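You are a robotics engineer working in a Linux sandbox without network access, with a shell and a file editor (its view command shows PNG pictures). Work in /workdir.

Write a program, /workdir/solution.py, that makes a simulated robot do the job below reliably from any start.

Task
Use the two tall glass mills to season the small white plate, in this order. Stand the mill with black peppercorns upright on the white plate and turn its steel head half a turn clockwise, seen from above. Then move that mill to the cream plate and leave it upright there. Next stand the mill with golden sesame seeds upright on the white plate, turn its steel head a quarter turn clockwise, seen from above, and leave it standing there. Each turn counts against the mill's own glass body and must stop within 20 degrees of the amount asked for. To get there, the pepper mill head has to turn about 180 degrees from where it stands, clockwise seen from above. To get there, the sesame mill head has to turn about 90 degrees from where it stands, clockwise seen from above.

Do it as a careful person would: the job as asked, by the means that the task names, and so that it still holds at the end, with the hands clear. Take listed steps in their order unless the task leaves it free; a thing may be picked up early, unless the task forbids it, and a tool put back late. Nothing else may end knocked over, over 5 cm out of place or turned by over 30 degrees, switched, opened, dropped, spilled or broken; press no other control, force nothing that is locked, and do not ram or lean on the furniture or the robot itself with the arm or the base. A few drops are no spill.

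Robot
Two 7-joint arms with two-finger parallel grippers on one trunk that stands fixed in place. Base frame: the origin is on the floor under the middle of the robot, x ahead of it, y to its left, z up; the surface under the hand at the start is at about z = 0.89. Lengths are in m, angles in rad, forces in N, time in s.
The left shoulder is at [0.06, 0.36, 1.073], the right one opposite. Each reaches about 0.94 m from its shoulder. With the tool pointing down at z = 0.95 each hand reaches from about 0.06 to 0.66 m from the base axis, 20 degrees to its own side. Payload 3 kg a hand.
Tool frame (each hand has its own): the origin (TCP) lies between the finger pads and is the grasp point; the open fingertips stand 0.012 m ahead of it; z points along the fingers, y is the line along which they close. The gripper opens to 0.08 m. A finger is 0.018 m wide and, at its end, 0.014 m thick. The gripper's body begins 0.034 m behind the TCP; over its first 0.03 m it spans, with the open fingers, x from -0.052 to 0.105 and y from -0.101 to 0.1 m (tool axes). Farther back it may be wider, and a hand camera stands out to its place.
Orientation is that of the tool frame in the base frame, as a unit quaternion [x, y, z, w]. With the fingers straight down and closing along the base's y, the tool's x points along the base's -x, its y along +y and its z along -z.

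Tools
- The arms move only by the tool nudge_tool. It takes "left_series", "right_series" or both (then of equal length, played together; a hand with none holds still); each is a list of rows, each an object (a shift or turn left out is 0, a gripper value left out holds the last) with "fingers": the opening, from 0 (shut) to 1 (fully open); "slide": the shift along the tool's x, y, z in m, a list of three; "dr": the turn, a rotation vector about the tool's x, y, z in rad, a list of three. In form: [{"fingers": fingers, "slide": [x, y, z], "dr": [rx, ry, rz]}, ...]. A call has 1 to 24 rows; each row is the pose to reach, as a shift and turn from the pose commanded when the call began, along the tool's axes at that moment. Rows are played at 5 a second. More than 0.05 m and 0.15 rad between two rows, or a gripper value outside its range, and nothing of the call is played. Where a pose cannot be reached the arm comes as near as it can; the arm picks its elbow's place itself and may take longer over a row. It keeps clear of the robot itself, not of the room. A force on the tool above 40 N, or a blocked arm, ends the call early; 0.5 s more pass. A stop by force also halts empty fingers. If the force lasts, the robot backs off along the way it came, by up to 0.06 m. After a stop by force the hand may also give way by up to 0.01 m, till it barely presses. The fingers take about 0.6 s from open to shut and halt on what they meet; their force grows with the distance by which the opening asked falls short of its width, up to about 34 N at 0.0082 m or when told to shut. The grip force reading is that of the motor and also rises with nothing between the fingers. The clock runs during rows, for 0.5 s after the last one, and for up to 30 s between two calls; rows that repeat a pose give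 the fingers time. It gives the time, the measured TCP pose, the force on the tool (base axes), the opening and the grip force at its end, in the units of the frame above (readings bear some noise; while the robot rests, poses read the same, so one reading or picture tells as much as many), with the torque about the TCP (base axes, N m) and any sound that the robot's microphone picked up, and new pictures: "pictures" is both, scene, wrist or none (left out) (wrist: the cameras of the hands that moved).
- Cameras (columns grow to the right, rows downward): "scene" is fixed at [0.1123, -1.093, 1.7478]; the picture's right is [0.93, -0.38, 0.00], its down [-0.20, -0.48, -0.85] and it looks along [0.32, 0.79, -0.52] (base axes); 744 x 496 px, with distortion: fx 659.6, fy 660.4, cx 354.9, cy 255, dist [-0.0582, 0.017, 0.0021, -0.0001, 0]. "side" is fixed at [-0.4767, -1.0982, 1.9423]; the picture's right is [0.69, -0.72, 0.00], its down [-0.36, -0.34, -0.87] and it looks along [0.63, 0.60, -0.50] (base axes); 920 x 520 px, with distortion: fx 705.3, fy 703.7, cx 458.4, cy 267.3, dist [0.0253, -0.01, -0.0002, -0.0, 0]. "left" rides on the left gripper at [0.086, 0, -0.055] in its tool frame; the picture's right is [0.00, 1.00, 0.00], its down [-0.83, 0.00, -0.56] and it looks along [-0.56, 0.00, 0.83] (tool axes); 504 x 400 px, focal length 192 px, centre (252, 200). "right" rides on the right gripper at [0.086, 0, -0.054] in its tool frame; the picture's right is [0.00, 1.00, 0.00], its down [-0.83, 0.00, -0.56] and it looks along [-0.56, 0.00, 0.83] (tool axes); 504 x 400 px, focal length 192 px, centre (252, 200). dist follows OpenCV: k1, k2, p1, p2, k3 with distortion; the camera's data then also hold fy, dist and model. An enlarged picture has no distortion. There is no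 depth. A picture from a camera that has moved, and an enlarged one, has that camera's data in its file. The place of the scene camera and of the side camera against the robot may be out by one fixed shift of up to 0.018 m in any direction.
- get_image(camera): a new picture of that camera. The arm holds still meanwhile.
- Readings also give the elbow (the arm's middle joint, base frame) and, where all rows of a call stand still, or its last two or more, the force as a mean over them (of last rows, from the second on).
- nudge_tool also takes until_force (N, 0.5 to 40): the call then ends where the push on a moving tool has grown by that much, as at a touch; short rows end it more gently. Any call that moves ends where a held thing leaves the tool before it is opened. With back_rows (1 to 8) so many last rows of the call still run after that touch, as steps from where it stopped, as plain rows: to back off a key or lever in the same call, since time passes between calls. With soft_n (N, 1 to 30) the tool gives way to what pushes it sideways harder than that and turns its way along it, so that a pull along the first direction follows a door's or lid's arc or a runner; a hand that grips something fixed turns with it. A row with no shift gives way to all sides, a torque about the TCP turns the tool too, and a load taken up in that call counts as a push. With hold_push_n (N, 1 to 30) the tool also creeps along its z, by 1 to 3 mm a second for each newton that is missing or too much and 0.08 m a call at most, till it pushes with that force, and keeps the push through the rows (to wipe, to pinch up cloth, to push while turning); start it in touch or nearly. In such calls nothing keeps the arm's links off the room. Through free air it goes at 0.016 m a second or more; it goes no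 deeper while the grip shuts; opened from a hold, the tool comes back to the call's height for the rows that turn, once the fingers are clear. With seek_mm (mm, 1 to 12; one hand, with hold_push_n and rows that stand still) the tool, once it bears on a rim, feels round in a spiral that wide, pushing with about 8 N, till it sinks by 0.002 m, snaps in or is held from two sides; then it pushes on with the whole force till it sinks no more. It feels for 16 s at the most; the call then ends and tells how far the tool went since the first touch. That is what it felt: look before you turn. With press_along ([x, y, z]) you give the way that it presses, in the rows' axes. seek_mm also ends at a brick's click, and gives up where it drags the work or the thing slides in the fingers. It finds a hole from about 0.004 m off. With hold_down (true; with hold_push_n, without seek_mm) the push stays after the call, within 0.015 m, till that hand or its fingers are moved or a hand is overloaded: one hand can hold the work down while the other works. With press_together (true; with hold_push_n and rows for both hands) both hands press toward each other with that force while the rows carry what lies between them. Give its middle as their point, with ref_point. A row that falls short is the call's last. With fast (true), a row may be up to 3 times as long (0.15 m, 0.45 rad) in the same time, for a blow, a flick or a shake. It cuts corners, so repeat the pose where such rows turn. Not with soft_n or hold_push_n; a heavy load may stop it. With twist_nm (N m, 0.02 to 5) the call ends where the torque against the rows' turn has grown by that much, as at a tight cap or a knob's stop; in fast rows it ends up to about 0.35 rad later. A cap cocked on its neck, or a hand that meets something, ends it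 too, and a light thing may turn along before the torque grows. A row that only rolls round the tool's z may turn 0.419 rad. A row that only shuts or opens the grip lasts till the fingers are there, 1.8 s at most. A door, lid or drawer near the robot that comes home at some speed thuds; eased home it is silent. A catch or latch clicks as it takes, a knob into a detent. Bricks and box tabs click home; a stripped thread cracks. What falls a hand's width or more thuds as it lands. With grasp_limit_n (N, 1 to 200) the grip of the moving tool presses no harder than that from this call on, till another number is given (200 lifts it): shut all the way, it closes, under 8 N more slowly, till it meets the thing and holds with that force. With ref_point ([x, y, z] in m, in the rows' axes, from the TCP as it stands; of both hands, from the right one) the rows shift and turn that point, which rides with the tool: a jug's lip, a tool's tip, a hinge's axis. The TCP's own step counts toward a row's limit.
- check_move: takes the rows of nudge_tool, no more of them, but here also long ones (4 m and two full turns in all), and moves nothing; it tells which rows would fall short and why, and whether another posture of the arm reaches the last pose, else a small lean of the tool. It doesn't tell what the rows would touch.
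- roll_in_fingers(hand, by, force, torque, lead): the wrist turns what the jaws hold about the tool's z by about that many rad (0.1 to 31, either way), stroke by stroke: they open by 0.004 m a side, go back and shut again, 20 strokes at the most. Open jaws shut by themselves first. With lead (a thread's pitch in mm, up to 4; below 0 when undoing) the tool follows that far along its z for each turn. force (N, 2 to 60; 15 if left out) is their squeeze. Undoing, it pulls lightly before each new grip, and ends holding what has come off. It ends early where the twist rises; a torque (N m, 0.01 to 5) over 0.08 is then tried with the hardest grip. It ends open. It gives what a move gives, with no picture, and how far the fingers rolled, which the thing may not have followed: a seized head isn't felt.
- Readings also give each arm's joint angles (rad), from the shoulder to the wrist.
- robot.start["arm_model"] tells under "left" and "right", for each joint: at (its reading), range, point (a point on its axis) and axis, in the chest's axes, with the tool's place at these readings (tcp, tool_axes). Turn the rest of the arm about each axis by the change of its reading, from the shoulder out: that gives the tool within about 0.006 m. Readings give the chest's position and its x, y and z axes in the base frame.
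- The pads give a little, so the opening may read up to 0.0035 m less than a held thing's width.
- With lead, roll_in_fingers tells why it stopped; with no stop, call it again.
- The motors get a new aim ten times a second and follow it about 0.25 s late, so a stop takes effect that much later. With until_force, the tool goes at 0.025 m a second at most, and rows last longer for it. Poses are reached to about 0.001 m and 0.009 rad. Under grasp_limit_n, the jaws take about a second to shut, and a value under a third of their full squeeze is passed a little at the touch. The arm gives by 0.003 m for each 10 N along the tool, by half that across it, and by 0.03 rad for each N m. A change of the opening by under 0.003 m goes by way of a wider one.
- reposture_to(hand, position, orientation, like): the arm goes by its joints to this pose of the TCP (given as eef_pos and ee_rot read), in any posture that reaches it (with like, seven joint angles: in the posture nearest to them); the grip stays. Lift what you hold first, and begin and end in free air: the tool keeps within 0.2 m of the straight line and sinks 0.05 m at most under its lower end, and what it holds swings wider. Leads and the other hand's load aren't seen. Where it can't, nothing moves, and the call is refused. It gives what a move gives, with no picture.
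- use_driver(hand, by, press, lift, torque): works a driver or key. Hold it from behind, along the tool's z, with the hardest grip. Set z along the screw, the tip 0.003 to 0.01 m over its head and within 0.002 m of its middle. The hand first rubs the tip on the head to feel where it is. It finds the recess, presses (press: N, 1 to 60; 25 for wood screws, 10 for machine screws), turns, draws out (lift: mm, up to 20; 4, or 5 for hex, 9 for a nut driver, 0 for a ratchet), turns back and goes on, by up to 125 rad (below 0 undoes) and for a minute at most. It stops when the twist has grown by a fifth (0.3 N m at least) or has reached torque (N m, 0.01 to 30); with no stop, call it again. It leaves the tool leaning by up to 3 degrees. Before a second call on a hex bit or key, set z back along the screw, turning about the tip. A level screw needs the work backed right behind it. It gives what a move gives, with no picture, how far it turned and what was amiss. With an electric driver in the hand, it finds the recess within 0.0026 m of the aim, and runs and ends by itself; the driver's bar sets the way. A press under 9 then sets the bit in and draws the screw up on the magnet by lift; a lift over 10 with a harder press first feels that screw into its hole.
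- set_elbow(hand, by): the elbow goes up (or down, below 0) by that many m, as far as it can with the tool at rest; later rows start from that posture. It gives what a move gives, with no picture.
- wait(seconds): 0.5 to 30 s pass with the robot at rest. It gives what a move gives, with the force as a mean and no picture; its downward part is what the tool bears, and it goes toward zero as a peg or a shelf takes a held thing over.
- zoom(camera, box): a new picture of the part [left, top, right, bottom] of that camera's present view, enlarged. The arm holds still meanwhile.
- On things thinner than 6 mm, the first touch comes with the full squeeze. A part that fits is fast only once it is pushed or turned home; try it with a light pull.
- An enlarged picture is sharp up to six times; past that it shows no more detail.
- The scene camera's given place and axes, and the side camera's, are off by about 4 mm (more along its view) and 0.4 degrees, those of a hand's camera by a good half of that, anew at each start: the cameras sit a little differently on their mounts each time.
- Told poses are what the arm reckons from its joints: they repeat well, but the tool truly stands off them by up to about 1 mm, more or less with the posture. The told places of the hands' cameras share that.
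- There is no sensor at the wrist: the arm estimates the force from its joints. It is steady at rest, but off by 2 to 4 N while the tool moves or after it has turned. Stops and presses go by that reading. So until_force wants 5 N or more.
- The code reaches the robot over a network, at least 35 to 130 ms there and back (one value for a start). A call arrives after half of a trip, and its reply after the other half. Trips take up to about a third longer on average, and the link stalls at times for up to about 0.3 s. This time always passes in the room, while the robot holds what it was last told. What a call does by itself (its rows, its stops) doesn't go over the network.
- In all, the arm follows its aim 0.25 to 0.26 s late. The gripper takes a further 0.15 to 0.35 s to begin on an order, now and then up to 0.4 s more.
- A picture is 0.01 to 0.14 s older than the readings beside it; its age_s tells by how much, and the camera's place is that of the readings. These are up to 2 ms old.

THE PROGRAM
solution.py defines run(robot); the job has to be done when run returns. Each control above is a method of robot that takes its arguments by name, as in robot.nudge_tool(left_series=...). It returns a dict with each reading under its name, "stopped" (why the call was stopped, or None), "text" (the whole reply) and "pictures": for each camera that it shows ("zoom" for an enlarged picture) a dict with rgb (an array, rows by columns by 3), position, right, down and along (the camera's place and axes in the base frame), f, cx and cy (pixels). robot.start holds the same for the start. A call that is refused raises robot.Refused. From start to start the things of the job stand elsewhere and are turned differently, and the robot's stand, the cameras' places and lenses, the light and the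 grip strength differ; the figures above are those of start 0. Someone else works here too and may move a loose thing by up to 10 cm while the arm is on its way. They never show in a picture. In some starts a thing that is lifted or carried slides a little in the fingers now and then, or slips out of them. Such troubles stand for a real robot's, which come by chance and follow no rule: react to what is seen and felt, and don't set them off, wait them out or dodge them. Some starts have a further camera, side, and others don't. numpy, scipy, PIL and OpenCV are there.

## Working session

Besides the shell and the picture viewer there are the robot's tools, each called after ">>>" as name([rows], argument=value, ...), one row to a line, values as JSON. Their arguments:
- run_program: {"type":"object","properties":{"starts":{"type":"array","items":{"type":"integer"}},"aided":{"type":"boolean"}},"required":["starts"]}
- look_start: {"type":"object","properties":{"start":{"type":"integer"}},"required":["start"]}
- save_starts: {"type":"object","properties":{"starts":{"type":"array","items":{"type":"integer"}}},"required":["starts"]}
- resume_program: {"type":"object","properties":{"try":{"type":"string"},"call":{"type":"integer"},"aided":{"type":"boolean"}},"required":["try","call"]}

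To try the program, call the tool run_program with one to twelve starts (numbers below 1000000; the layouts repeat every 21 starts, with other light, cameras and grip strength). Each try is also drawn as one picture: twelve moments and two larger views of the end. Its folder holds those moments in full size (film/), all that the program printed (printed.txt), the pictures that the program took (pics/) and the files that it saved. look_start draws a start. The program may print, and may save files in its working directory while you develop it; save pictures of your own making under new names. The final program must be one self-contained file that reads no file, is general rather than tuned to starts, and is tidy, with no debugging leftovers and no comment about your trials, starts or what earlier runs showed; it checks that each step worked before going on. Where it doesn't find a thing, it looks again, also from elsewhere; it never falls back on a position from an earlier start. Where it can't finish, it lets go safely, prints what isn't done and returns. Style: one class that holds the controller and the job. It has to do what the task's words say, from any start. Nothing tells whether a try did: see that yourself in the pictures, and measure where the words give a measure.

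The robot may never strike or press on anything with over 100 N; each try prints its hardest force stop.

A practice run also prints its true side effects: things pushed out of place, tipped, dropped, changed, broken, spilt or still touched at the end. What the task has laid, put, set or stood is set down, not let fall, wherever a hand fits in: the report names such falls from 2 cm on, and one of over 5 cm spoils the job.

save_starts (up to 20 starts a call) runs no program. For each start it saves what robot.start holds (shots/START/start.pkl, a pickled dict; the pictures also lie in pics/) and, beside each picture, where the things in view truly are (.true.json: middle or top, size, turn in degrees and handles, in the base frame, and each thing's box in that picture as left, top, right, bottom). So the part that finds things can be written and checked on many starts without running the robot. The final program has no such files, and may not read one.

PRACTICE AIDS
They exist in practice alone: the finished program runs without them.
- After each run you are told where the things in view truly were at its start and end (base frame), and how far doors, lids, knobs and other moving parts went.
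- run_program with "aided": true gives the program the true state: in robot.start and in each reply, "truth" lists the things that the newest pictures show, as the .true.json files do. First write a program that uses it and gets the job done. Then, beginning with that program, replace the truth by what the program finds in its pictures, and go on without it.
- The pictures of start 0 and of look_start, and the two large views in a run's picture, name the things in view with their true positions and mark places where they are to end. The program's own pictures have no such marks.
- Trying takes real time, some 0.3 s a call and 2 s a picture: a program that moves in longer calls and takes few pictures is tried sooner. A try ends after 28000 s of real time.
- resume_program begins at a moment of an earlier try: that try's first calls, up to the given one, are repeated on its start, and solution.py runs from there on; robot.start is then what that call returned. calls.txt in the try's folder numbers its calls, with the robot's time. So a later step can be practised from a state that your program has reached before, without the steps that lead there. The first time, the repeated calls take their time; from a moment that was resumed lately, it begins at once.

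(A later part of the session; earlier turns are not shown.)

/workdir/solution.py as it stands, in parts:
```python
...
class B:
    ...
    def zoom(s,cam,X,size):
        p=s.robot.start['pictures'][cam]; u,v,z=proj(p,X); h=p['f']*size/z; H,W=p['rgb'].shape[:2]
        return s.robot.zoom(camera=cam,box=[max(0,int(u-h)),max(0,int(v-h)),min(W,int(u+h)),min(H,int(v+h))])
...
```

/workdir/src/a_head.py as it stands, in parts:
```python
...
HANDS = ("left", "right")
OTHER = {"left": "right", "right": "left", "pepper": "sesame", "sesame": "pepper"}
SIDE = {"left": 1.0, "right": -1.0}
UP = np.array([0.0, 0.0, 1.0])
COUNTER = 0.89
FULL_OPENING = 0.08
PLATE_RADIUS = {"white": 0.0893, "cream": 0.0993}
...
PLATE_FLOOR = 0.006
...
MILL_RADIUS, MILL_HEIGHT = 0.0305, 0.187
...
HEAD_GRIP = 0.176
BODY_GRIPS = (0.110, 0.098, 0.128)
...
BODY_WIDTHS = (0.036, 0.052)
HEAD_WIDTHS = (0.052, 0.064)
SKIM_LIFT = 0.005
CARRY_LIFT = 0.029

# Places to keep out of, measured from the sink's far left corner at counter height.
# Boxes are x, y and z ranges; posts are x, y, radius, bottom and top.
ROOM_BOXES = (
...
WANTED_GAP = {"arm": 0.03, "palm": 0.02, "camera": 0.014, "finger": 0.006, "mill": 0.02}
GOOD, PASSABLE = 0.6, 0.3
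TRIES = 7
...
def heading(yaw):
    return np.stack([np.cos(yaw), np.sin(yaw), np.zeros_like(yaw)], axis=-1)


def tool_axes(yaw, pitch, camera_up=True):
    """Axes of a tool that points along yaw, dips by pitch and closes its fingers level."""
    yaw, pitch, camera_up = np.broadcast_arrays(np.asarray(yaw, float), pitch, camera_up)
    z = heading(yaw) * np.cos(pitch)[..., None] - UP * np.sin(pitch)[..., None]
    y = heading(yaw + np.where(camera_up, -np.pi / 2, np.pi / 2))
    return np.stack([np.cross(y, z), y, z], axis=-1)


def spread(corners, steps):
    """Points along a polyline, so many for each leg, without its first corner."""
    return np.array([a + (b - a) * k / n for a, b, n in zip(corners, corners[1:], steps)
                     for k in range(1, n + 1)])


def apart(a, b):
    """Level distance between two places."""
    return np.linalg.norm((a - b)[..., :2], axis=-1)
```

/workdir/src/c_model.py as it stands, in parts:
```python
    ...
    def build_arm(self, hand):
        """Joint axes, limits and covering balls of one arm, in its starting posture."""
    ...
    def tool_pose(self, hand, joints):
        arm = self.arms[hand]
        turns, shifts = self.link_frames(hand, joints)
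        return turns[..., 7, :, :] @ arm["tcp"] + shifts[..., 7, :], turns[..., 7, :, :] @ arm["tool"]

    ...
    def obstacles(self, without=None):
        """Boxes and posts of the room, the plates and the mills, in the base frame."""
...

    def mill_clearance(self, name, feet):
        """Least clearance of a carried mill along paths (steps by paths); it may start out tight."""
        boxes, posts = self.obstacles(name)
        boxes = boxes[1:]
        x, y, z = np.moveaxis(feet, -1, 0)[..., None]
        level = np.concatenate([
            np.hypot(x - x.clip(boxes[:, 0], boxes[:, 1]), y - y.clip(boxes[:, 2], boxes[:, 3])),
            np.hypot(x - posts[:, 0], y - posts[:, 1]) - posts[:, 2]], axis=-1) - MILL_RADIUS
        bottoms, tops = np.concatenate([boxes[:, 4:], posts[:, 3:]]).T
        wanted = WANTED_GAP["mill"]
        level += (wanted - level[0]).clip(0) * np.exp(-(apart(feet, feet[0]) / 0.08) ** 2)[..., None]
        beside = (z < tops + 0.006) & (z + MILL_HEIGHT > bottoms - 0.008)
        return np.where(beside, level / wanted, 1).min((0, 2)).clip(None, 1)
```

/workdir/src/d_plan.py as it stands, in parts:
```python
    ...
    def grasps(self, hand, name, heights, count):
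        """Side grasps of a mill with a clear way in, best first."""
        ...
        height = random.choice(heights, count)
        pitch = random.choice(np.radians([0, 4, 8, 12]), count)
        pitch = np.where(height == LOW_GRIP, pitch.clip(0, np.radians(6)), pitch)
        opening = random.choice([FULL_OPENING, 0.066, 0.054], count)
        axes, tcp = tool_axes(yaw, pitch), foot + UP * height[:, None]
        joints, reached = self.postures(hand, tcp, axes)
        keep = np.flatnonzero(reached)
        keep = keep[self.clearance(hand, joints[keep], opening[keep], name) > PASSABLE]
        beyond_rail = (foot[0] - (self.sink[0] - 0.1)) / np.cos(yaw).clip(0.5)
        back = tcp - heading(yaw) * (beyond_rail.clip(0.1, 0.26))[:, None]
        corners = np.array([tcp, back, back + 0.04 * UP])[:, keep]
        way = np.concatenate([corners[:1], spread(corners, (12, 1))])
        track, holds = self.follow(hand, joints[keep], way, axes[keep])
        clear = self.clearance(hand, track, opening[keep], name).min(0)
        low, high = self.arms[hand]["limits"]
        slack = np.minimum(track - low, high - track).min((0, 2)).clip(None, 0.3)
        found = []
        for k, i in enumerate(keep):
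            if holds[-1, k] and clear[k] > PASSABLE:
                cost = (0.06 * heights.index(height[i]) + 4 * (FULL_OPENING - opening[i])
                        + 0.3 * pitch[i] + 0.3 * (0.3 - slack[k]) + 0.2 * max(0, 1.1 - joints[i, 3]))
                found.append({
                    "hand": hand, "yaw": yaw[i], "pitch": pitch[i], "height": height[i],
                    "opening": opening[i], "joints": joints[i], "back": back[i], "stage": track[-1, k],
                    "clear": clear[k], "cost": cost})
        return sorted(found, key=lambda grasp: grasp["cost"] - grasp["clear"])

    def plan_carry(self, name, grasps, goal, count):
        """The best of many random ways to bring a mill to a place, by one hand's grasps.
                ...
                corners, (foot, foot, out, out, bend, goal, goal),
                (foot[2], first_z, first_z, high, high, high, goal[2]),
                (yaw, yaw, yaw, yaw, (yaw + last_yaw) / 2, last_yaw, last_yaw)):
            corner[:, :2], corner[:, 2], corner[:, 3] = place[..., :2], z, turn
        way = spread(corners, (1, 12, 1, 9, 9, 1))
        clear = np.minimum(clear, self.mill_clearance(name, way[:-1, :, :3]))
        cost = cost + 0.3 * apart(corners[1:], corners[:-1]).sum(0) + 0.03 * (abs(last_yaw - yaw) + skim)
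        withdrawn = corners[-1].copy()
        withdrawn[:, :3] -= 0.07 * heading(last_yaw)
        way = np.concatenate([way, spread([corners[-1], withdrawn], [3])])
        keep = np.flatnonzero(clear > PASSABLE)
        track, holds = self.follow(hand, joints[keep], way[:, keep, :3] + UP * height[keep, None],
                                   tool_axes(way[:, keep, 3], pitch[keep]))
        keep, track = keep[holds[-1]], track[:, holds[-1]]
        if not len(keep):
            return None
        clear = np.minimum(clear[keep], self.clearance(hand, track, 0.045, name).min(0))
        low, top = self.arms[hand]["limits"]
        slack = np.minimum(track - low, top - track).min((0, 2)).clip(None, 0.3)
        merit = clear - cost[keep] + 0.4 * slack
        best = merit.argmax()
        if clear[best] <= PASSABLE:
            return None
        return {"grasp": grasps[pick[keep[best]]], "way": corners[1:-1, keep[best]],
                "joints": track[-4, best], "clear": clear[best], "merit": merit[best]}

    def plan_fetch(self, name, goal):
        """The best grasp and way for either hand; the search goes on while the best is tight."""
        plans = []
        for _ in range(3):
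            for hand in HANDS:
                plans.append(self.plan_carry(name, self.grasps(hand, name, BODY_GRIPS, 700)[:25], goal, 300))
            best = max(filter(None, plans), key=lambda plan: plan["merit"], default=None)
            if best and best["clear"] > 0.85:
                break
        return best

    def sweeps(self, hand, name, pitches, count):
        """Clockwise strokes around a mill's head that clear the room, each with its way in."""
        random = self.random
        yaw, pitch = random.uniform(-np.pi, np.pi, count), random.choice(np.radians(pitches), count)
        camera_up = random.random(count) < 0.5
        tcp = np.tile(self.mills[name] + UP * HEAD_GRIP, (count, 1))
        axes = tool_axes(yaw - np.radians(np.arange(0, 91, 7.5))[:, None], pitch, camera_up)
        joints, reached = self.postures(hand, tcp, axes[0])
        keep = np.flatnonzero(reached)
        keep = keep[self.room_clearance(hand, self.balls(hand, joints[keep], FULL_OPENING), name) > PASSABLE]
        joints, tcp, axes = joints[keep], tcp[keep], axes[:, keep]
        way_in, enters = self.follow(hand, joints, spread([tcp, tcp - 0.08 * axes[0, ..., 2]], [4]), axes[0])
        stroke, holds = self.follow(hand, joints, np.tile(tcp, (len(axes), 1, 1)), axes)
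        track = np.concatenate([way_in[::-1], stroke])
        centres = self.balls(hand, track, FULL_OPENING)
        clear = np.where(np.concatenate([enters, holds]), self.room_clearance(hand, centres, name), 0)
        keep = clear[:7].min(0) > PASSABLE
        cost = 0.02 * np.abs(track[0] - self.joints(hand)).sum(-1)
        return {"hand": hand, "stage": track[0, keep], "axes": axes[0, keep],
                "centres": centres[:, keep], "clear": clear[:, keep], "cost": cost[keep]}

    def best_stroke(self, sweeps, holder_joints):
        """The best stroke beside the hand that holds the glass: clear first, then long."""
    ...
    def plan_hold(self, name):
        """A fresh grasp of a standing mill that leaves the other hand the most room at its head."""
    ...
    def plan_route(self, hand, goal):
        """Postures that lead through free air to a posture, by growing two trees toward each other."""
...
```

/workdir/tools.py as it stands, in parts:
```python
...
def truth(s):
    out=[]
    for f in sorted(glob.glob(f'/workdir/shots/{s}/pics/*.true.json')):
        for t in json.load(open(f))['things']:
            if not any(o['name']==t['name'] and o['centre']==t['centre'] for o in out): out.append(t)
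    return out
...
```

```bash
cd /workdir && cat > src/b_job.py <<'E'
class Seasoning:
    """The controller and the job."""

    def __init__(self, robot):
        self.robot = robot
        self.reading = robot.start
        self.random = np.random.default_rng(0)
        self.arms, self.mounts, self.rest = {}, {}, {}
        self.sink = None                    # x and y of its far left corner
        self.mills, self.plates = {}, {}    # middles of their feet and of their floors
        self.hold = None                    # the grasp of the hand that is around a mill's glass
        self.turned = {"pepper": 0.0, "sesame": 0.0}
        for hand in HANDS:
            self.build_arm(hand)
            self.build_mount(hand)

    # ---------------------------------------------------------------- the job

    def run(self):
        steps = [
            ("find the mills and the plates", self.survey),
            ("stand the pepper mill on the white plate", self.bring, "pepper", "white"),
            ("turn the pepper mill's head half a turn", self.grind, "pepper", np.pi),
            ("stand the pepper mill on the cream plate", self.bring, "pepper", "cream"),
            ("stand the sesame mill on the white plate", self.bring, "sesame", "white"),
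            ("turn the sesame mill's head a quarter turn", self.grind, "sesame", np.pi / 2),
            ("leave both mills standing, with the hands clear", self.finish)]
        for done, (_, step, *arguments) in enumerate(steps):
            try:
                step(*arguments)
            except (RuntimeError, self.robot.Refused) as trouble:
                print("Stopped:", trouble)
                print("Not done:", "; ".join(left[0] for left in steps[done:]))
                self.give_up()
                return
        print("Done: turned the pepper mill by {:.0f} and the sesame mill by {:.0f} degrees.".format(
            *np.degrees(list(self.turned.values()))))

    def survey(self):
        """Swing the hands out to where their cameras overlook the counter, and find everything."""
        for hand in HANDS:
            place = np.array([0.35, 0.41 * SIDE[hand], 1.31])
            self.glide(hand, [(place, tool_axes(-0.8 * SIDE[hand], 1.3, False))], 0.04, fingers=FULL_OPENING)
            self.rest[hand] = self.joints(hand)
        self.locate("sink", "white", "cream", "pepper", "sesame")

    def bring(self, name, plate):
        """Stand a mill on a plate. The hand stays around it, open."""
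        for _ in range(TRIES):
            if self.stands_on(name, plate):
                return
            if not self.move_mill(name, lambda: self.plates[plate]):
                self.make_room(name, self.plates[plate])
            self.locate(name, plate)
        if not self.stands_on(name, plate):
            raise RuntimeError(f"the {name} mill did not get onto the {plate} plate")

    def grind(self, name, angle):
        """Turn a mill's head clockwise on the white plate, while the other hand holds its glass."""
        for _ in range(TRIES):
            self.bring(name, "white")
            stroke = self.hold_for_turning(name)
            if stroke and self.travel(stroke["hand"], stroke["stage"]):
                self.turn_head(name, stroke, angle)
            if stroke:
                self.park(stroke["hand"])
                self.let_go()
            self.locate(name, "white")
            if angle - self.turned[name] < TURN_SLACK:
                return
        raise RuntimeError(f"the {name} mill's head turned by {np.degrees(self.turned[name]):.0f} degrees only")

    def finish(self):
        """Take the hands away and see that both mills stand where they belong."""
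        places = (("pepper", "cream"), ("sesame", "white"))
        for _ in range(TRIES):
            self.withdraw()
            self.locate("white", "cream", "pepper", "sesame")
            if all(self.stands_on(*place) for place in places):
                return
            for place in places:
                self.bring(*place)
        raise RuntimeError("the mills do not stay on their plates")

    def give_up(self):
        """Set down what is carried, open the hands and take them away, as far as that can be done."""
        try:
            if self.hold:
                self.set_fingers(OTHER[self.hold["hand"]], FULL_OPENING)
                self.put_aside()
            if self.sink is not None:
                self.withdraw()
        except (RuntimeError, self.robot.Refused) as trouble:
            print("The hands are not clear:", trouble)

    def stands_on(self, name, plate):
        return apart(self.mills[name], self.plates[plate]) < 0.018

    # ---------------------------------------------------------------- handling a mill

    def move_mill(self, name, goal):
        """Make one attempt to move a mill to the place that goal() gives. False if there is no way."""
        if not self.holds(name) or not is_good(self.plan_onward(goal())):
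            self.withdraw()
            plan = self.plan_fetch(name, goal())
            if not plan:
                return False
            if not self.reach(name, plan["grasp"]):
                return True
        if self.grip_glass():
            self.carry(goal)
        return True

    def make_room(self, name, goal):
        """Set the other mill out of the way, or this one where a hand can take it on."""
        for mover in (OTHER[name], name):
            spot = self.plan_detour(mover, name, goal)
            if spot is not None:
                self.move_mill(mover, lambda: spot)
                return

    def holds(self, name):
        return self.hold is not None and self.hold["name"] == name

    def reach(self, name, grasp):
        """Bring the open fingers around a mill's glass, looking on the way. Backs out if things have moved."""
        hand, ahead = grasp["hand"], heading(grasp["yaw"])
        axes, above = tool_axes(grasp["yaw"], grasp["pitch"]), UP * grasp["height"]
        planned = self.places()
        self.set_fingers(hand, grasp["opening"])
        if self.travel(hand, grasp["stage"]):
            way_back = [self.pose(hand)]
            for distance in (grasp["way_in"], *(d for d in (0.1, 0.05, 0) if d < grasp["way_in"] - 0.03)):
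                if name not in self.look(hand) or self.moved_since(planned):
                    break
                way_back.append((self.mills[name] + above - distance * ahead, axes))
                if not self.glide(hand, way_back[-1:], 0.02 if distance else 0.012):
                    way_back.pop()
                    break
            else:
                self.hold = dict(grasp, name=name, lifted=False)
                return True
            self.glide(hand, way_back[::-1])
        self.park(hand)
        return False

    def grip_glass(self):
        """Shut the hand that is around a mill, if its camera sees the mill between the fingers."""
        if self.look_in_hand() and self.grip(self.hold["hand"], BODY_WIDTHS):
            return True
        self.withdraw()
        return False

    def carry(self, goal):
        """Carry the gripped mill in short legs, watching the grip and the goal, and set it down."""
        hold, way, planned = self.hold, [], None
        hand, name = hold["hand"], hold["name"]
        for _ in range(6 * TRIES):
            if not self.look_in_hand() or not self.grips(hand, BODY_WIDTHS):
                break
            self.look(OTHER[hand])
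            if hold["lifted"] and apart(self.mills[name], goal()) < 0.008:
                break
            if not way or self.moved_since(planned):
                plan, planned = self.plan_onward(goal()), self.places()
                if not plan:
                    break
                way = plan["way"]
            *foot, hold["yaw"] = way.pop(0)
            hold.update(lifted=True, way_in=WAY_OUT)
            pose = np.array(foot) + UP * hold["height"], tool_axes(hold["yaw"], hold["pitch"])
            if not self.glide(hand, [pose], 0.015):
                way = []
        self.put_aside()

    def put_aside(self):
        """Set a lifted mill down where it is, or on the nearest free spot if a plate's rim is below."""
        hold = self.hold
        hand, name = hold["hand"], hold["name"]
        if hold["lifted"] and self.opening(hand) > BODY_WIDTHS[0]:
            if self.over_rim(self.mills[name]):
                spots = sorted(self.free_spots(name), key=lambda spot: apart(spot, self.mills[name]))
                plan = next(filter(None, map(self.plan_onward, spots[:20])), {"way": []})
                for *foot, hold["yaw"] in plan["way"]:
                    self.mills[name] = np.array(foot)
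                    axes = tool_axes(hold["yaw"], hold["pitch"])
                    self.glide(hand, [(self.mills[name] + UP * hold["height"], axes)], 0.015)
            place, axes = self.pose(hand)
            self.mills[name] = self.grounded(self.mills[name])
            place[2] = self.mills[name][2] + hold["height"]
            self.glide(hand, [(place + 0.006 * UP, axes)], 0.008)
            self.glide(hand, [(place - 0.004 * UP, axes)], 0.002, until_force=7)
        self.let_go()

    def let_go(self):
        self.set_fingers(self.hold["hand"], self.hold["opening"])
        self.hold["lifted"] = False

    def withdraw(self):
        """Let go of the standing mill, back away from it and bring both arms to rest."""
        if self.hold:
            self.let_go()
            hold, self.hold = self.hold, None
            place, axes = self.pose(hold["hand"])
            self.glide(hold["hand"], [(place - hold["way_in"] * heading(hold["yaw"]), axes)])
        for hand in HANDS:
            self.park(hand)

    def hold_for_turning(self, name):
        """Grip the glass so that the other hand has room at the head. Gives that hand's stroke."""
        stroke = None
        if self.holds(name):
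            hand = self.hold["hand"]
            stroke = self.best_stroke(self.sweeps(OTHER[hand], name, (90,), 200), self.joints(hand))
        if not is_good(stroke) or stroke["span"] < 0.7:
            self.withdraw()
            grasp, stroke = self.plan_hold(name)
            if not grasp or not self.reach(name, grasp):
                return None
        self.locate("white")
        return stroke if self.stands_on(name, "white") and self.grip_glass() and self.look_in_hand() else None

    def turn_head(self, name, stroke, angle):
        """Turn the head in equal strokes, counting what the wrist turns while both grips hold."""
        hand, axes, holder = stroke["hand"], stroke["axes"], OTHER[stroke["hand"]]
        stage, head = self.pose(hand), self.mills[name] + UP * HEAD_GRIP
        fine = self.glide(hand, [(head - 0.04 * axes[:, 2], axes), (head, axes)], 0.012)
        while fine and angle - self.turned[name] > TURN_SLACK:
            left = angle - self.turned[name]
            share = left / np.ceil((left - TURN_SLACK) / stroke["span"])
            fine = self.grip(hand, HEAD_WIDTHS) and self.grips(holder, BODY_WIDTHS)
            if fine:
                before = self.pose(hand)[1]
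                clockwise = Rotation.from_rotvec(-UP * min(share, stroke["span"])).as_matrix()
                fine = self.glide(hand, [(head, clockwise @ axes)])
                if self.grips(hand, HEAD_WIDTHS) and self.grips(holder, BODY_WIDTHS):
                    self.turned[name] -= Rotation.from_matrix(self.pose(hand)[1] @ before.T).as_rotvec()[2]
                else:
                    fine = False
            self.set_fingers(hand, FULL_OPENING)
            self.glide(hand, [(head, axes)])
        self.glide(hand, [stage])

E
cat > src/e_move.py <<'E'
    # ---------------------------------------------------------------- motion

    def pose(self, hand):
        """Place and axes of a tool."""
        return (np.array(self.reading[hand + "_eef_pos"]),
                Rotation.from_quat(self.reading[hand + "_ee_rot"]).as_matrix())

    def joints(self, hand):
        return np.array(self.reading[hand + "_joint angles"])

    def opening(self, hand):
        return self.reading[hand + "_width"]

    def nudge(self, hand, rows, **options):
        """Play rows on one hand. Tells whether they ran to their end."""
        self.reading = self.robot.nudge_tool(**{hand + "_series": rows}, **options)
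        return not self.reading["stopped"]

    def set_fingers(self, hand, opening):
        if abs(self.opening(hand) - opening) > 0.002:
            self.nudge(hand, [{"fingers": float(opening / FULL_OPENING)}] * 2)

    def grip(self, hand, widths):
        self.set_fingers(hand, 0.0)
        return self.grips(hand, widths)

    def grips(self, hand, widths):
        return widths[0] < self.opening(hand) < widths[1] and self.reading[hand + "_grasp_force"] > 5

    def glide(self, hand, poses, step=0.025, fingers=None, **options):
        """Move a tool in straight lines through poses, by a step for each row. Tells whether it got there."""
        path = [self.pose(hand)]
        for goal, goal_axes in poses:
            place, axes = path[-1]
            turn = Rotation.from_matrix(axes.T @ goal_axes).as_rotvec()
            count = int(max(np.linalg.norm(goal - place) / step, np.linalg.norm(turn) / 0.11)) + 1
            path += [(place + share * (goal - place), axes @ Rotation.from_rotvec(share * turn).as_matrix())
                     for share in np.arange(1, count + 1) / count]
        for first in range(1, len(path), 24):
            place, axes = self.pose(hand)
            rows = [{"slide": ((goal - place) @ axes).tolist(),
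                     "dr": Rotation.from_matrix(axes.T @ goal_axes).as_rotvec().tolist()}
                    for goal, goal_axes in path[first:first + 24]]
            if fingers is not None:
                rows[0]["fingers"] = fingers / FULL_OPENING
            goal = path[first + len(rows) - 1][0]
            if not self.nudge(hand, rows, **options) or np.linalg.norm(self.pose(hand)[0] - goal) > 0.006:
                return False
        return True

    def travel(self, hand, goal):
        """Go through free air to a posture. Tells whether the arm got there."""
        route = self.plan_route(hand, goal)
        if route is None:
            return False
        for joints in spread(route, (np.abs(np.diff(route, axis=0)).max(1) / 0.9).astype(int) + 1):
            place, axes = self.tool_pose(hand, joints)
            try:
                self.reading = self.robot.reposture_to(
                    hand=hand, position=place.tolist(), like=joints.tolist(),
                    orientation=Rotation.from_matrix(axes).as_quat().tolist())
            except self.robot.Refused:
                return False
            if self.reading["stopped"] or np.abs(self.joints(hand) - joints).max() > 0.15:
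                return False
        return True

    def park(self, hand):
        for _ in range(TRIES):
            if np.abs(self.joints(hand) - self.rest[hand]).max() < 0.15 or self.travel(hand, self.rest[hand]):
                return
        raise RuntimeError(f"the {hand} arm finds no way back")

E
python - <<'E'
import re
s=open('/workdir/src/d_plan.py').read()
s=s.replace('''        beyond_rail = (foot[0] - (self.sink[0] - 0.1)) / np.cos(yaw).clip(0.5)
        back = tcp - heading(yaw) * (beyond_rail.clip(0.1, 0.26))[:, None]
''','''        way_in = ((foot[0] - self.sink[0] + 0.1) / np.cos(yaw).clip(0.5)).clip(0.1, 0.26)
        back = tcp - heading(yaw) * way_in[:, None]
''').replace('"back": back[i], "stage"','"way_in": way_in[i], "stage"')
s=s.replace('withdrawn[:, :3] -= 0.07 * heading(last_yaw)','withdrawn[:, :3] -= WAY_OUT * heading(last_yaw)')
s=s.replace('''        return {"grasp": grasps[pick[keep[best]]], "way": corners[1:-1, keep[best]],
                "joints": track[-4, best], "clear": clear[best], "merit": merit[best]}
''','''        corners = corners[:-1, keep[best]]
        legs = np.ceil((np.abs(np.diff(corners, axis=0)) / (0.12, 0.12, 0.12, 1)).max(1) - 0.01).astype(int)
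        return {"grasp": grasps[pick[keep[best]]], "way": list(spread(corners, legs)),
                "clear": clear[best], "merit": merit[best]}

    def plan_onward(self, goal):
        """The best way to a place with the present hold."""
        grasp = dict(self.hold, joints=self.joints(self.hold["hand"]), clear=1.0)
        return best_of(lambda: [self.plan_carry(grasp["name"], [grasp], goal, 300)])
''')
a=s.index('    def plan_fetch'); b=s.index('    def sweeps')
s=s[:a]+'''    def plan_fetch(self, name, goal):
        """The best grasp and way to a place, with either hand."""
        return best_of(lambda: [self.plan_carry(name, self.grasps(hand, name, BODY_GRIPS, 700)[:25], goal, 300)
                                for hand in HANDS])

    def free_spots(self, name):
        """Random places on the counter where a mill would stand well apart from everything."""
        spots = self.random.uniform((-0.35, 0.1, COUNTER), (0.05, 0.75, COUNTER), (300, 3)) + (*self.sink, 0)
        return spots[self.mill_gaps(name, spots).min(-1) > 0.04]

    def plan_detour(self, mover, name, goal):
        """A spot for one mill that opens a way for the named mill to its goal."""
        home = self.mills[mover]
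        if mover != name and home[2] > COUNTER:
            return None
        for spot in sorted(self.free_spots(mover)[:12], key=lambda spot: apart(spot, home)):
            self.mills[mover] = spot
            opens_way = is_good(self.plan_fetch(name, goal))
            self.mills[mover] = home
            if opens_way and self.plan_fetch(mover, spot):
                return spot
        return None

'''+s[b:]
open('/workdir/src/d_plan.py','w').write(s)

s=open('/workdir/src/c_model.py').read()
a=s.index('    def mill_clearance')
s=s[:a]+'''    def mill_gaps(self, name, feet):
        """Level gaps between a mill at these places and each obstacle that is at its height."""
        boxes, posts = self.obstacles(name)
        boxes = boxes[1:]
        x, y, z = np.moveaxis(feet, -1, 0)[..., None]
        level = np.concatenate([
            np.hypot(x - x.clip(boxes[:, 0], boxes[:, 1]), y - y.clip(boxes[:, 2], boxes[:, 3])),
            np.hypot(x - posts[:, 0], y - posts[:, 1]) - posts[:, 2]], axis=-1) - MILL_RADIUS
        bottoms, tops = np.concatenate([boxes[:, 4:], posts[:, 3:]]).T
        return np.where((z < tops + 0.006) & (z + MILL_HEIGHT > bottoms - 0.008), level, 1)

    def mill_clearance(self, name, feet):
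        """Least clearance of a carried mill along paths (steps by paths); it may start out tight."""
        clear = self.mill_gaps(name, feet) / WANTED_GAP["mill"]
        clear += (1 - clear[0]).clip(0) * np.exp(-(apart(feet, feet[0]) / 0.08) ** 2)[..., None]
        return clear.min((0, 2)).clip(None, 1)

'''
open('/workdir/src/c_model.py','w').write(s)

s=open('/workdir/src/a_head.py').read()
s=s.replace("CARRY_LIFT = 0.029\n","CARRY_LIFT = 0.029\nWAY_OUT = 0.07\nTURN_SLACK = np.radians(4)\n")
s+='''def is_good(plan):
    return plan is not None and plan["clear"] > GOOD


def best_of(search):
    """The best plan of a random search, which is repeated while that plan is a tight one."""
    best = None
    for _ in range(3):
        best = max(filter(None, [best, *search()]), key=lambda plan: plan["merit"], default=None)
        if best and best["clear"] > 0.85:
            break
    return best


'''
open('/workdir/src/a_head.py','w').write(s)
E
cat > src/f_look.py <<'E'
    # ---------------------------------------------------------------- looking

    def build_mount(self, hand):
        """Place and axes of a hand's camera in its tool frame."""
        picture = self.robot.start["pictures"][hand]
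        place, axes = self.pose(hand)
        self.mounts[hand] = dict(picture, position=(picture["position"] - place) @ axes,
                                 **{key: picture[key] @ axes for key in ("right", "down", "along")})

    def camera(self, hand):
        mount = self.mounts[hand]
        place, axes = self.pose(hand)
        return dict(mount, position=place + axes @ mount["position"],
                    **{key: axes @ mount[key] for key in ("right", "down", "along")})

    def snap(self, hand):
        return self.robot.get_image(camera=hand)["pictures"][hand]

    def places(self):
        return {**self.mills, **self.plates}

    def moved_since(self, places):
        return any(apart(place, places[name]) > 0.012
                   for name, place in self.places().items() if not self.holds(name))

    def over_rim(self, foot):
        return any(0.03 < apart(foot, floor) < PLATE_RADIUS[name] + MILL_RADIUS + 0.005
                   for name, floor in self.plates.items())

    def grounded(self, feet):
        """The same places at the height of the counter or of the plate below them."""
        on_plate = np.any([apart(feet, floor) < PLATE_RADIUS[name] for name, floor in self.plates.items()], 0)
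        return feet + UP * (COUNTER + PLATE_FLOOR * on_plate - feet[..., 2])[..., None]

E
cat > src/z_run.py <<'E'

def run(robot):
    Seasoning(robot).run()
E
cat > dev_truth.py <<'E'

# ======================= DEV (truth driven) =======================
import pickle, time, traceback
np.set_printoptions(precision=4,suppress=True,linewidth=200)
LOG=open('log.txt','w')
def log(*a): print(*a,file=LOG,flush=True)
class Proxy:
    def __init__(s,robot):
        s._r=robot; s.start=robot.start; s.Refused=robot.Refused; s.n=0; s.truth={}; s.eat(robot.start); s.fresh=set()
    def eat(s,r):
        s.fresh=set()
        for t in r.get('truth') or []:
            n={'pepper mill':'pepper','sesame mill':'sesame','pepper mill head':'pepper head','sesame mill head':'sesame head'}.get(t['name'])
            if t['name']=='side plate': n='white' if t['size'][0]<0.19 else 'cream'
            if n: s.truth[n]=t; s.fresh.add(n)
            if t['name']=='wooden spatula' and 'spatula' not in s.truth: s.truth['spatula']=t
    def __getattr__(s,name):
        f=getattr(s._r,name)
        def g(**kw):
            s.n+=1
            try: r=f(**kw)
            except s.Refused as e:
                log(s.n,name,'REFUSED',e,kw); raise
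            s.eat(r)
            h=kw.get('hand') or ('left' if 'left_series' in kw else 'right' if 'right_series' in kw else None)
            if h and 'time' in r and h+'_eef_pos' in r:
                log(' ',s.n,name[:4],h[0],r['time'],r[h+'_eef_pos'],'F',r[h+'_contact_force'],'w',r[h+'_width'],r[h+'_grasp_force'],
                    'dq %.3f'%np.abs(np.array(kw['like'])-r[h+'_joint angles']).max() if 'like' in kw else '',r['stopped'] or '',
                    [(k,r[k]) for k in r if not k.startswith(('left_','right_','chest','truth','pict','text','time','stopped','left joints','right joints'))] or '')
            return r
        return g
def brief(r):
    if isinstance(r,dict): return {k:(brief(v) if isinstance(v,dict) else len(v) if isinstance(v,list) else round(float(v),3) if isinstance(v,(float,np.floating)) else v) for k,v in r.items() if not isinstance(v,np.ndarray)}
    if isinstance(r,tuple): return [brief(x) for x in r]
    return r
def trace(cls,names):
    for n in names:
        def w(f,n=n):
            def g(self,*a,**k):
                t=time.process_time(); quiet=n.startswith(('plan','best'))
                if not quiet: log('>',n,[x for x in a if isinstance(x,str)])
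                r=f(self,*a,**k)
                if quiet or r is not None: log('<',n,len(r) if isinstance(r,list) else brief(r),'%.1fs'%(time.process_time()-t))
                return r
            return g
        setattr(cls,n,w(getattr(cls,n)))
class Dev(Seasoning):
    shots=[]
    def tplace(s,n):
        t=s.robot.truth[n]; c=t['centre']
        return np.array([c[0],c[1],t['foot_top_z'][0]+(0.006 if n in PLATE_RADIUS else 0)])
    def keep(s,tag,hand,p):
        s.shots.append(dict(tag=tag,hand=hand,n=s.robot.n,cam={k:v for k,v in p.items() if k!='rgb'},truth=dict(s.robot.truth),fresh=set(s.robot.fresh),hold=s.hold and dict(s.hold),sink=s.sink,
            reading={k:v for k,v in s.reading.items() if k.startswith(('left_','right_'))},png=cv2.imencode('.png',p['rgb'])[1]))
    def look(s,hand):
        close=s.pose(hand)[0][2]<1.15
        if not s.mills or close or len(s.shots)<4: s.keep('close' if close else 'far',hand,s.snap(hand))
        if not close:
            c=s.camera(hand); P=np.array([s.tplace(n)+d for n in('white','cream','pepper','sesame') for d in([.12,.12,0],[.12,-.12,0],[-.12,.12,0],[-.12,-.12,0],[0,0,.22])])-c['position']
            u=c['cx']+c['f']*(P@c['right'])/(P@c['along']); v=c['cy']+c['f']*(P@c['down'])/(P@c['along'])
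            s.keep('zoom',hand,s.robot.zoom(camera=hand,box=[max(0,int(u.min())),max(0,int(v.min())),min(504,int(u.max())),min(400,int(v.max()))])['pictures']['zoom'])
        for n in('white','cream','pepper','sesame'):
            D=s.plates if n in PLATE_RADIUS else s.mills
            if s.holds(n) and s.hold['lifted']: continue
            if n in D and apart(D[n],s.tplace(n))>0.004: log('   MOVED',n,D[n],s.tplace(n))
            D[n]=s.tplace(n)
            if s.robot.truth[n]['tilt']>20: raise RuntimeError('toppled')
        return {'white','cream','pepper','sesame'}
    def look_in_hand(s):
        h,n=s.hold['hand'],s.hold['name']; s.keep('hand',h,s.snap(h)); f=s.tplace(n); p,A=s.pose(h)
        log('   in hand',(f-p)@tool_axes(s.hold['yaw'],0.0),'tilt',s.robot.truth[n]['tilt'],s.robot.truth[n+' head']['now'])
        if apart(f,p)>0.012: return False
        s.mills[n]=f; s.hold['height']=p[2]-f[2]; return True
    def locate(s,*names):
        if s.sink is None: s.sink=np.array(s.robot.truth['spatula']['centre'][:2])+(0,-0.415); log('sink',s.sink)
        for h in HANDS:
            if not(s.hold and s.hold['hand']==h): s.look(h)
trace(Dev,'bring grind finish give_up move_mill make_room reach carry put_aside withdraw hold_for_turning turn_head plan_fetch plan_onward plan_hold plan_route plan_detour'.split())
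def run(robot):
    p=Proxy(robot); j=Dev(p)
    try: j.run()
    except Exception: log(traceback.format_exc()); print(traceback.format_exc()[-600:])
    pickle.dump(dict(start=robot.start,shots=j.shots),open('shots.pkl','wb'))
    print('calls',p.n,'shots',len(j.shots))
E
cat > build.py <<'E'
import sys,glob
s=''.join(open(f).read() for f in sorted(glob.glob('/workdir/src/*.py')))
if len(sys.argv)>1: s+=open('/workdir/'+sys.argv[1]).read()
compile(s,'solution.py','exec'); open('/workdir/solution.py','w').write(s); print(len(s.splitlines()),'lines')
E
python build.py dev_truth.py; python - <<'E'
from tools import *
print([ (n,[t['centre'] for t in truth(n) if t['name']=='wooden spatula']) for n in range(21)])
E
```

```text
962 lines
[(0, [[0.745, -0.045, 1.285]]), (1, []), (2, [[0.845, -0.045, 1.285]]), (3, []), (4, [[0.745, 0.055, 1.285]]), (5, []), (6, []), (7, []), (8, [[0.745, -0.045, 1.285]]), (9, []), (10, []), (11, [[0.745, -0.095, 1.285]]), (12, []), (13, []), (14, []), (15, []), (16, [[0.745, -0.045, 1.285]]), (17, [[0.745, -0.095, 1.285]]), (18, []), (19, []), (20, [])]
```

```bash
cd /workdir && python - <<'E'
from tools import *
OFF={1:(0,.05),2:(.1,0),4:(0,.1),7:(.05,0),9:(0,-.05),11:(0,-.05),12:(.05,-.05),13:(.1,.1),14:(.05,.05),15:(0,.1),17:(0,-.05)}
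T=[]
for n in range(21):
    c=[t['centre'][:2] for t in truth(n) if t['name']=='side plate' and t['size'][0]>0.19][0]
    T.append(c+list(OFF.get(n,(0,0))))
s=open('dev_truth.py').read()
s=s.replace("class Proxy:","LAY=np.array(%r)\nclass Proxy:"%T)
s=s.replace("s.sink=np.array(s.robot.truth['spatula']['centre'][:2])+(0,-0.415)","s.sink=LAY[np.abs(LAY[:,:2]-s.tplace('cream')[:2]).sum(1).argmin(),2:]+(0.745,-0.46)")
s=s.replace("        if s.sink is None: s.sink=","        if s.sink is None: s.snap('left'); s.snap('right'); s.sink=")
open('dev_truth.py','w').write(s)
E
python build.py dev_truth.py
```

```text
963 lines
```

>>> run_program(starts=[7], aided=true)

```text
start 7: the program ran to its end; ended at 178 s after 163 calls; force stops 0; side effects: none; picture: runs/009_start7/film.png
truly, at the start (base frame, m): pepper mill middle [0.705, -0.038, 0.959], turned 26.0 degrees; side plate middle [0.468, -0.128, 0.9], turned -132.0 degrees; pepper mill head middle [0.705, -0.038, 1.053], turned to 0.0 degrees (shut 0.0, open 360.0); side plate middle [0.748, -0.265, 0.9], turned 85.0 degrees; sesame mill middle [0.831, -0.059, 0.959], turned -12.0 degrees; sesame mill head middle [0.831, -0.059, 1.053], turned to 0.0 degrees (shut 0.0, open 360.0); cotton glove middle [0.785, -0.184, 1.342], its own corners [[0.731, -0.134, 1.339], [0.747, -0.165, 1.267], [0.822, -0.226, 1.265], [0.811, -0.197, 1.436]], 22% lying open; rubber glove middle [0.79, -0.299, 1.285], its own corners [[0.722, -0.261, 1.217], [0.725, -0.28, 1.226], [0.849, -0.334, 1.149], [0.825, -0.307, 1.449]], 15% lying open; ladle middle [0.793, 0.136, 1.326], turned -38.0 degrees; cotton glove loop middle [0.794, -0.182, 1.447], turned -91.0 degrees; rubber glove loop middle [0.794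, -0.293, 1.46], turned -91.0 degrees; serving spoon middle [0.796, 0.099, 1.323], turned -38.0 degrees; rubber glove middle [0.812, -0.286, 1.285], its own corners [[0.746, -0.244, 1.217], [0.777, -0.279, 1.448], [0.876, -0.311, 1.149], [0.855, -0.293, 1.234]], 16% lying open; cotton glove middle [0.817, -0.18, 1.342], its own corners [[0.78, -0.138, 1.265], [0.791, -0.167, 1.436], [0.871, -0.23, 1.339], [0.855, -0.199, 1.267]], 23% lying open; palm scrubber middle [0.786, -0.082, 1.36], turned -150.0 degrees; rubber glove loop middle [0.808, -0.293, 1.46], turned -91.0 degrees
truly, at the end (base frame, m): pepper mill middle [0.747, -0.264, 0.966], turned -11.0 degrees; side plate middle [0.468, -0.128, 0.9], turned -132.0 degrees; pepper mill head middle [0.747, -0.264, 1.059], turned to -179.3 degrees (shut 0.0, open 360.0); side plate middle [0.748, -0.265, 0.9], turned 85.0 degrees; sesame mill middle [0.466, -0.128, 0.966], turned -10.0 degrees; sesame mill head middle [0.466, -0.128, 1.059], turned to -90.1 degrees (shut 0.0, open 360.0)
truly, parts that move: pepper mill head turns from 0 (shut) to 360 (open) degrees: 0 at the start, -179.3 to 0 on the way, -179.3 at the end; sesame mill head turns from 0 (shut) to 360 (open) degrees: 0 at the start, -90.1 to 0 on the way, -90.1 at the end; small tongs arm turns from 0 (shut) to 3 (open) degrees: -0 at the start, -0 to -0 on the way, -0 at the end; room light switch turns from -5 (shut) to 5 (open) degrees: 5 at the start, 5 to 5 on the way, 5 at the end; downlight switch turns from -5 (shut) to 5 (open) degrees: 5 at the start, 5 to 5 on the way, 5 at the end; strip light switch turns from -5 (shut) to 5 (open) degrees: 5 at the start, 5 to 5 on the way, 5 at the end
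Done: turned the pepper mill by 180 and the sesame mill by 90 degrees.
calls 163 shots 68
```

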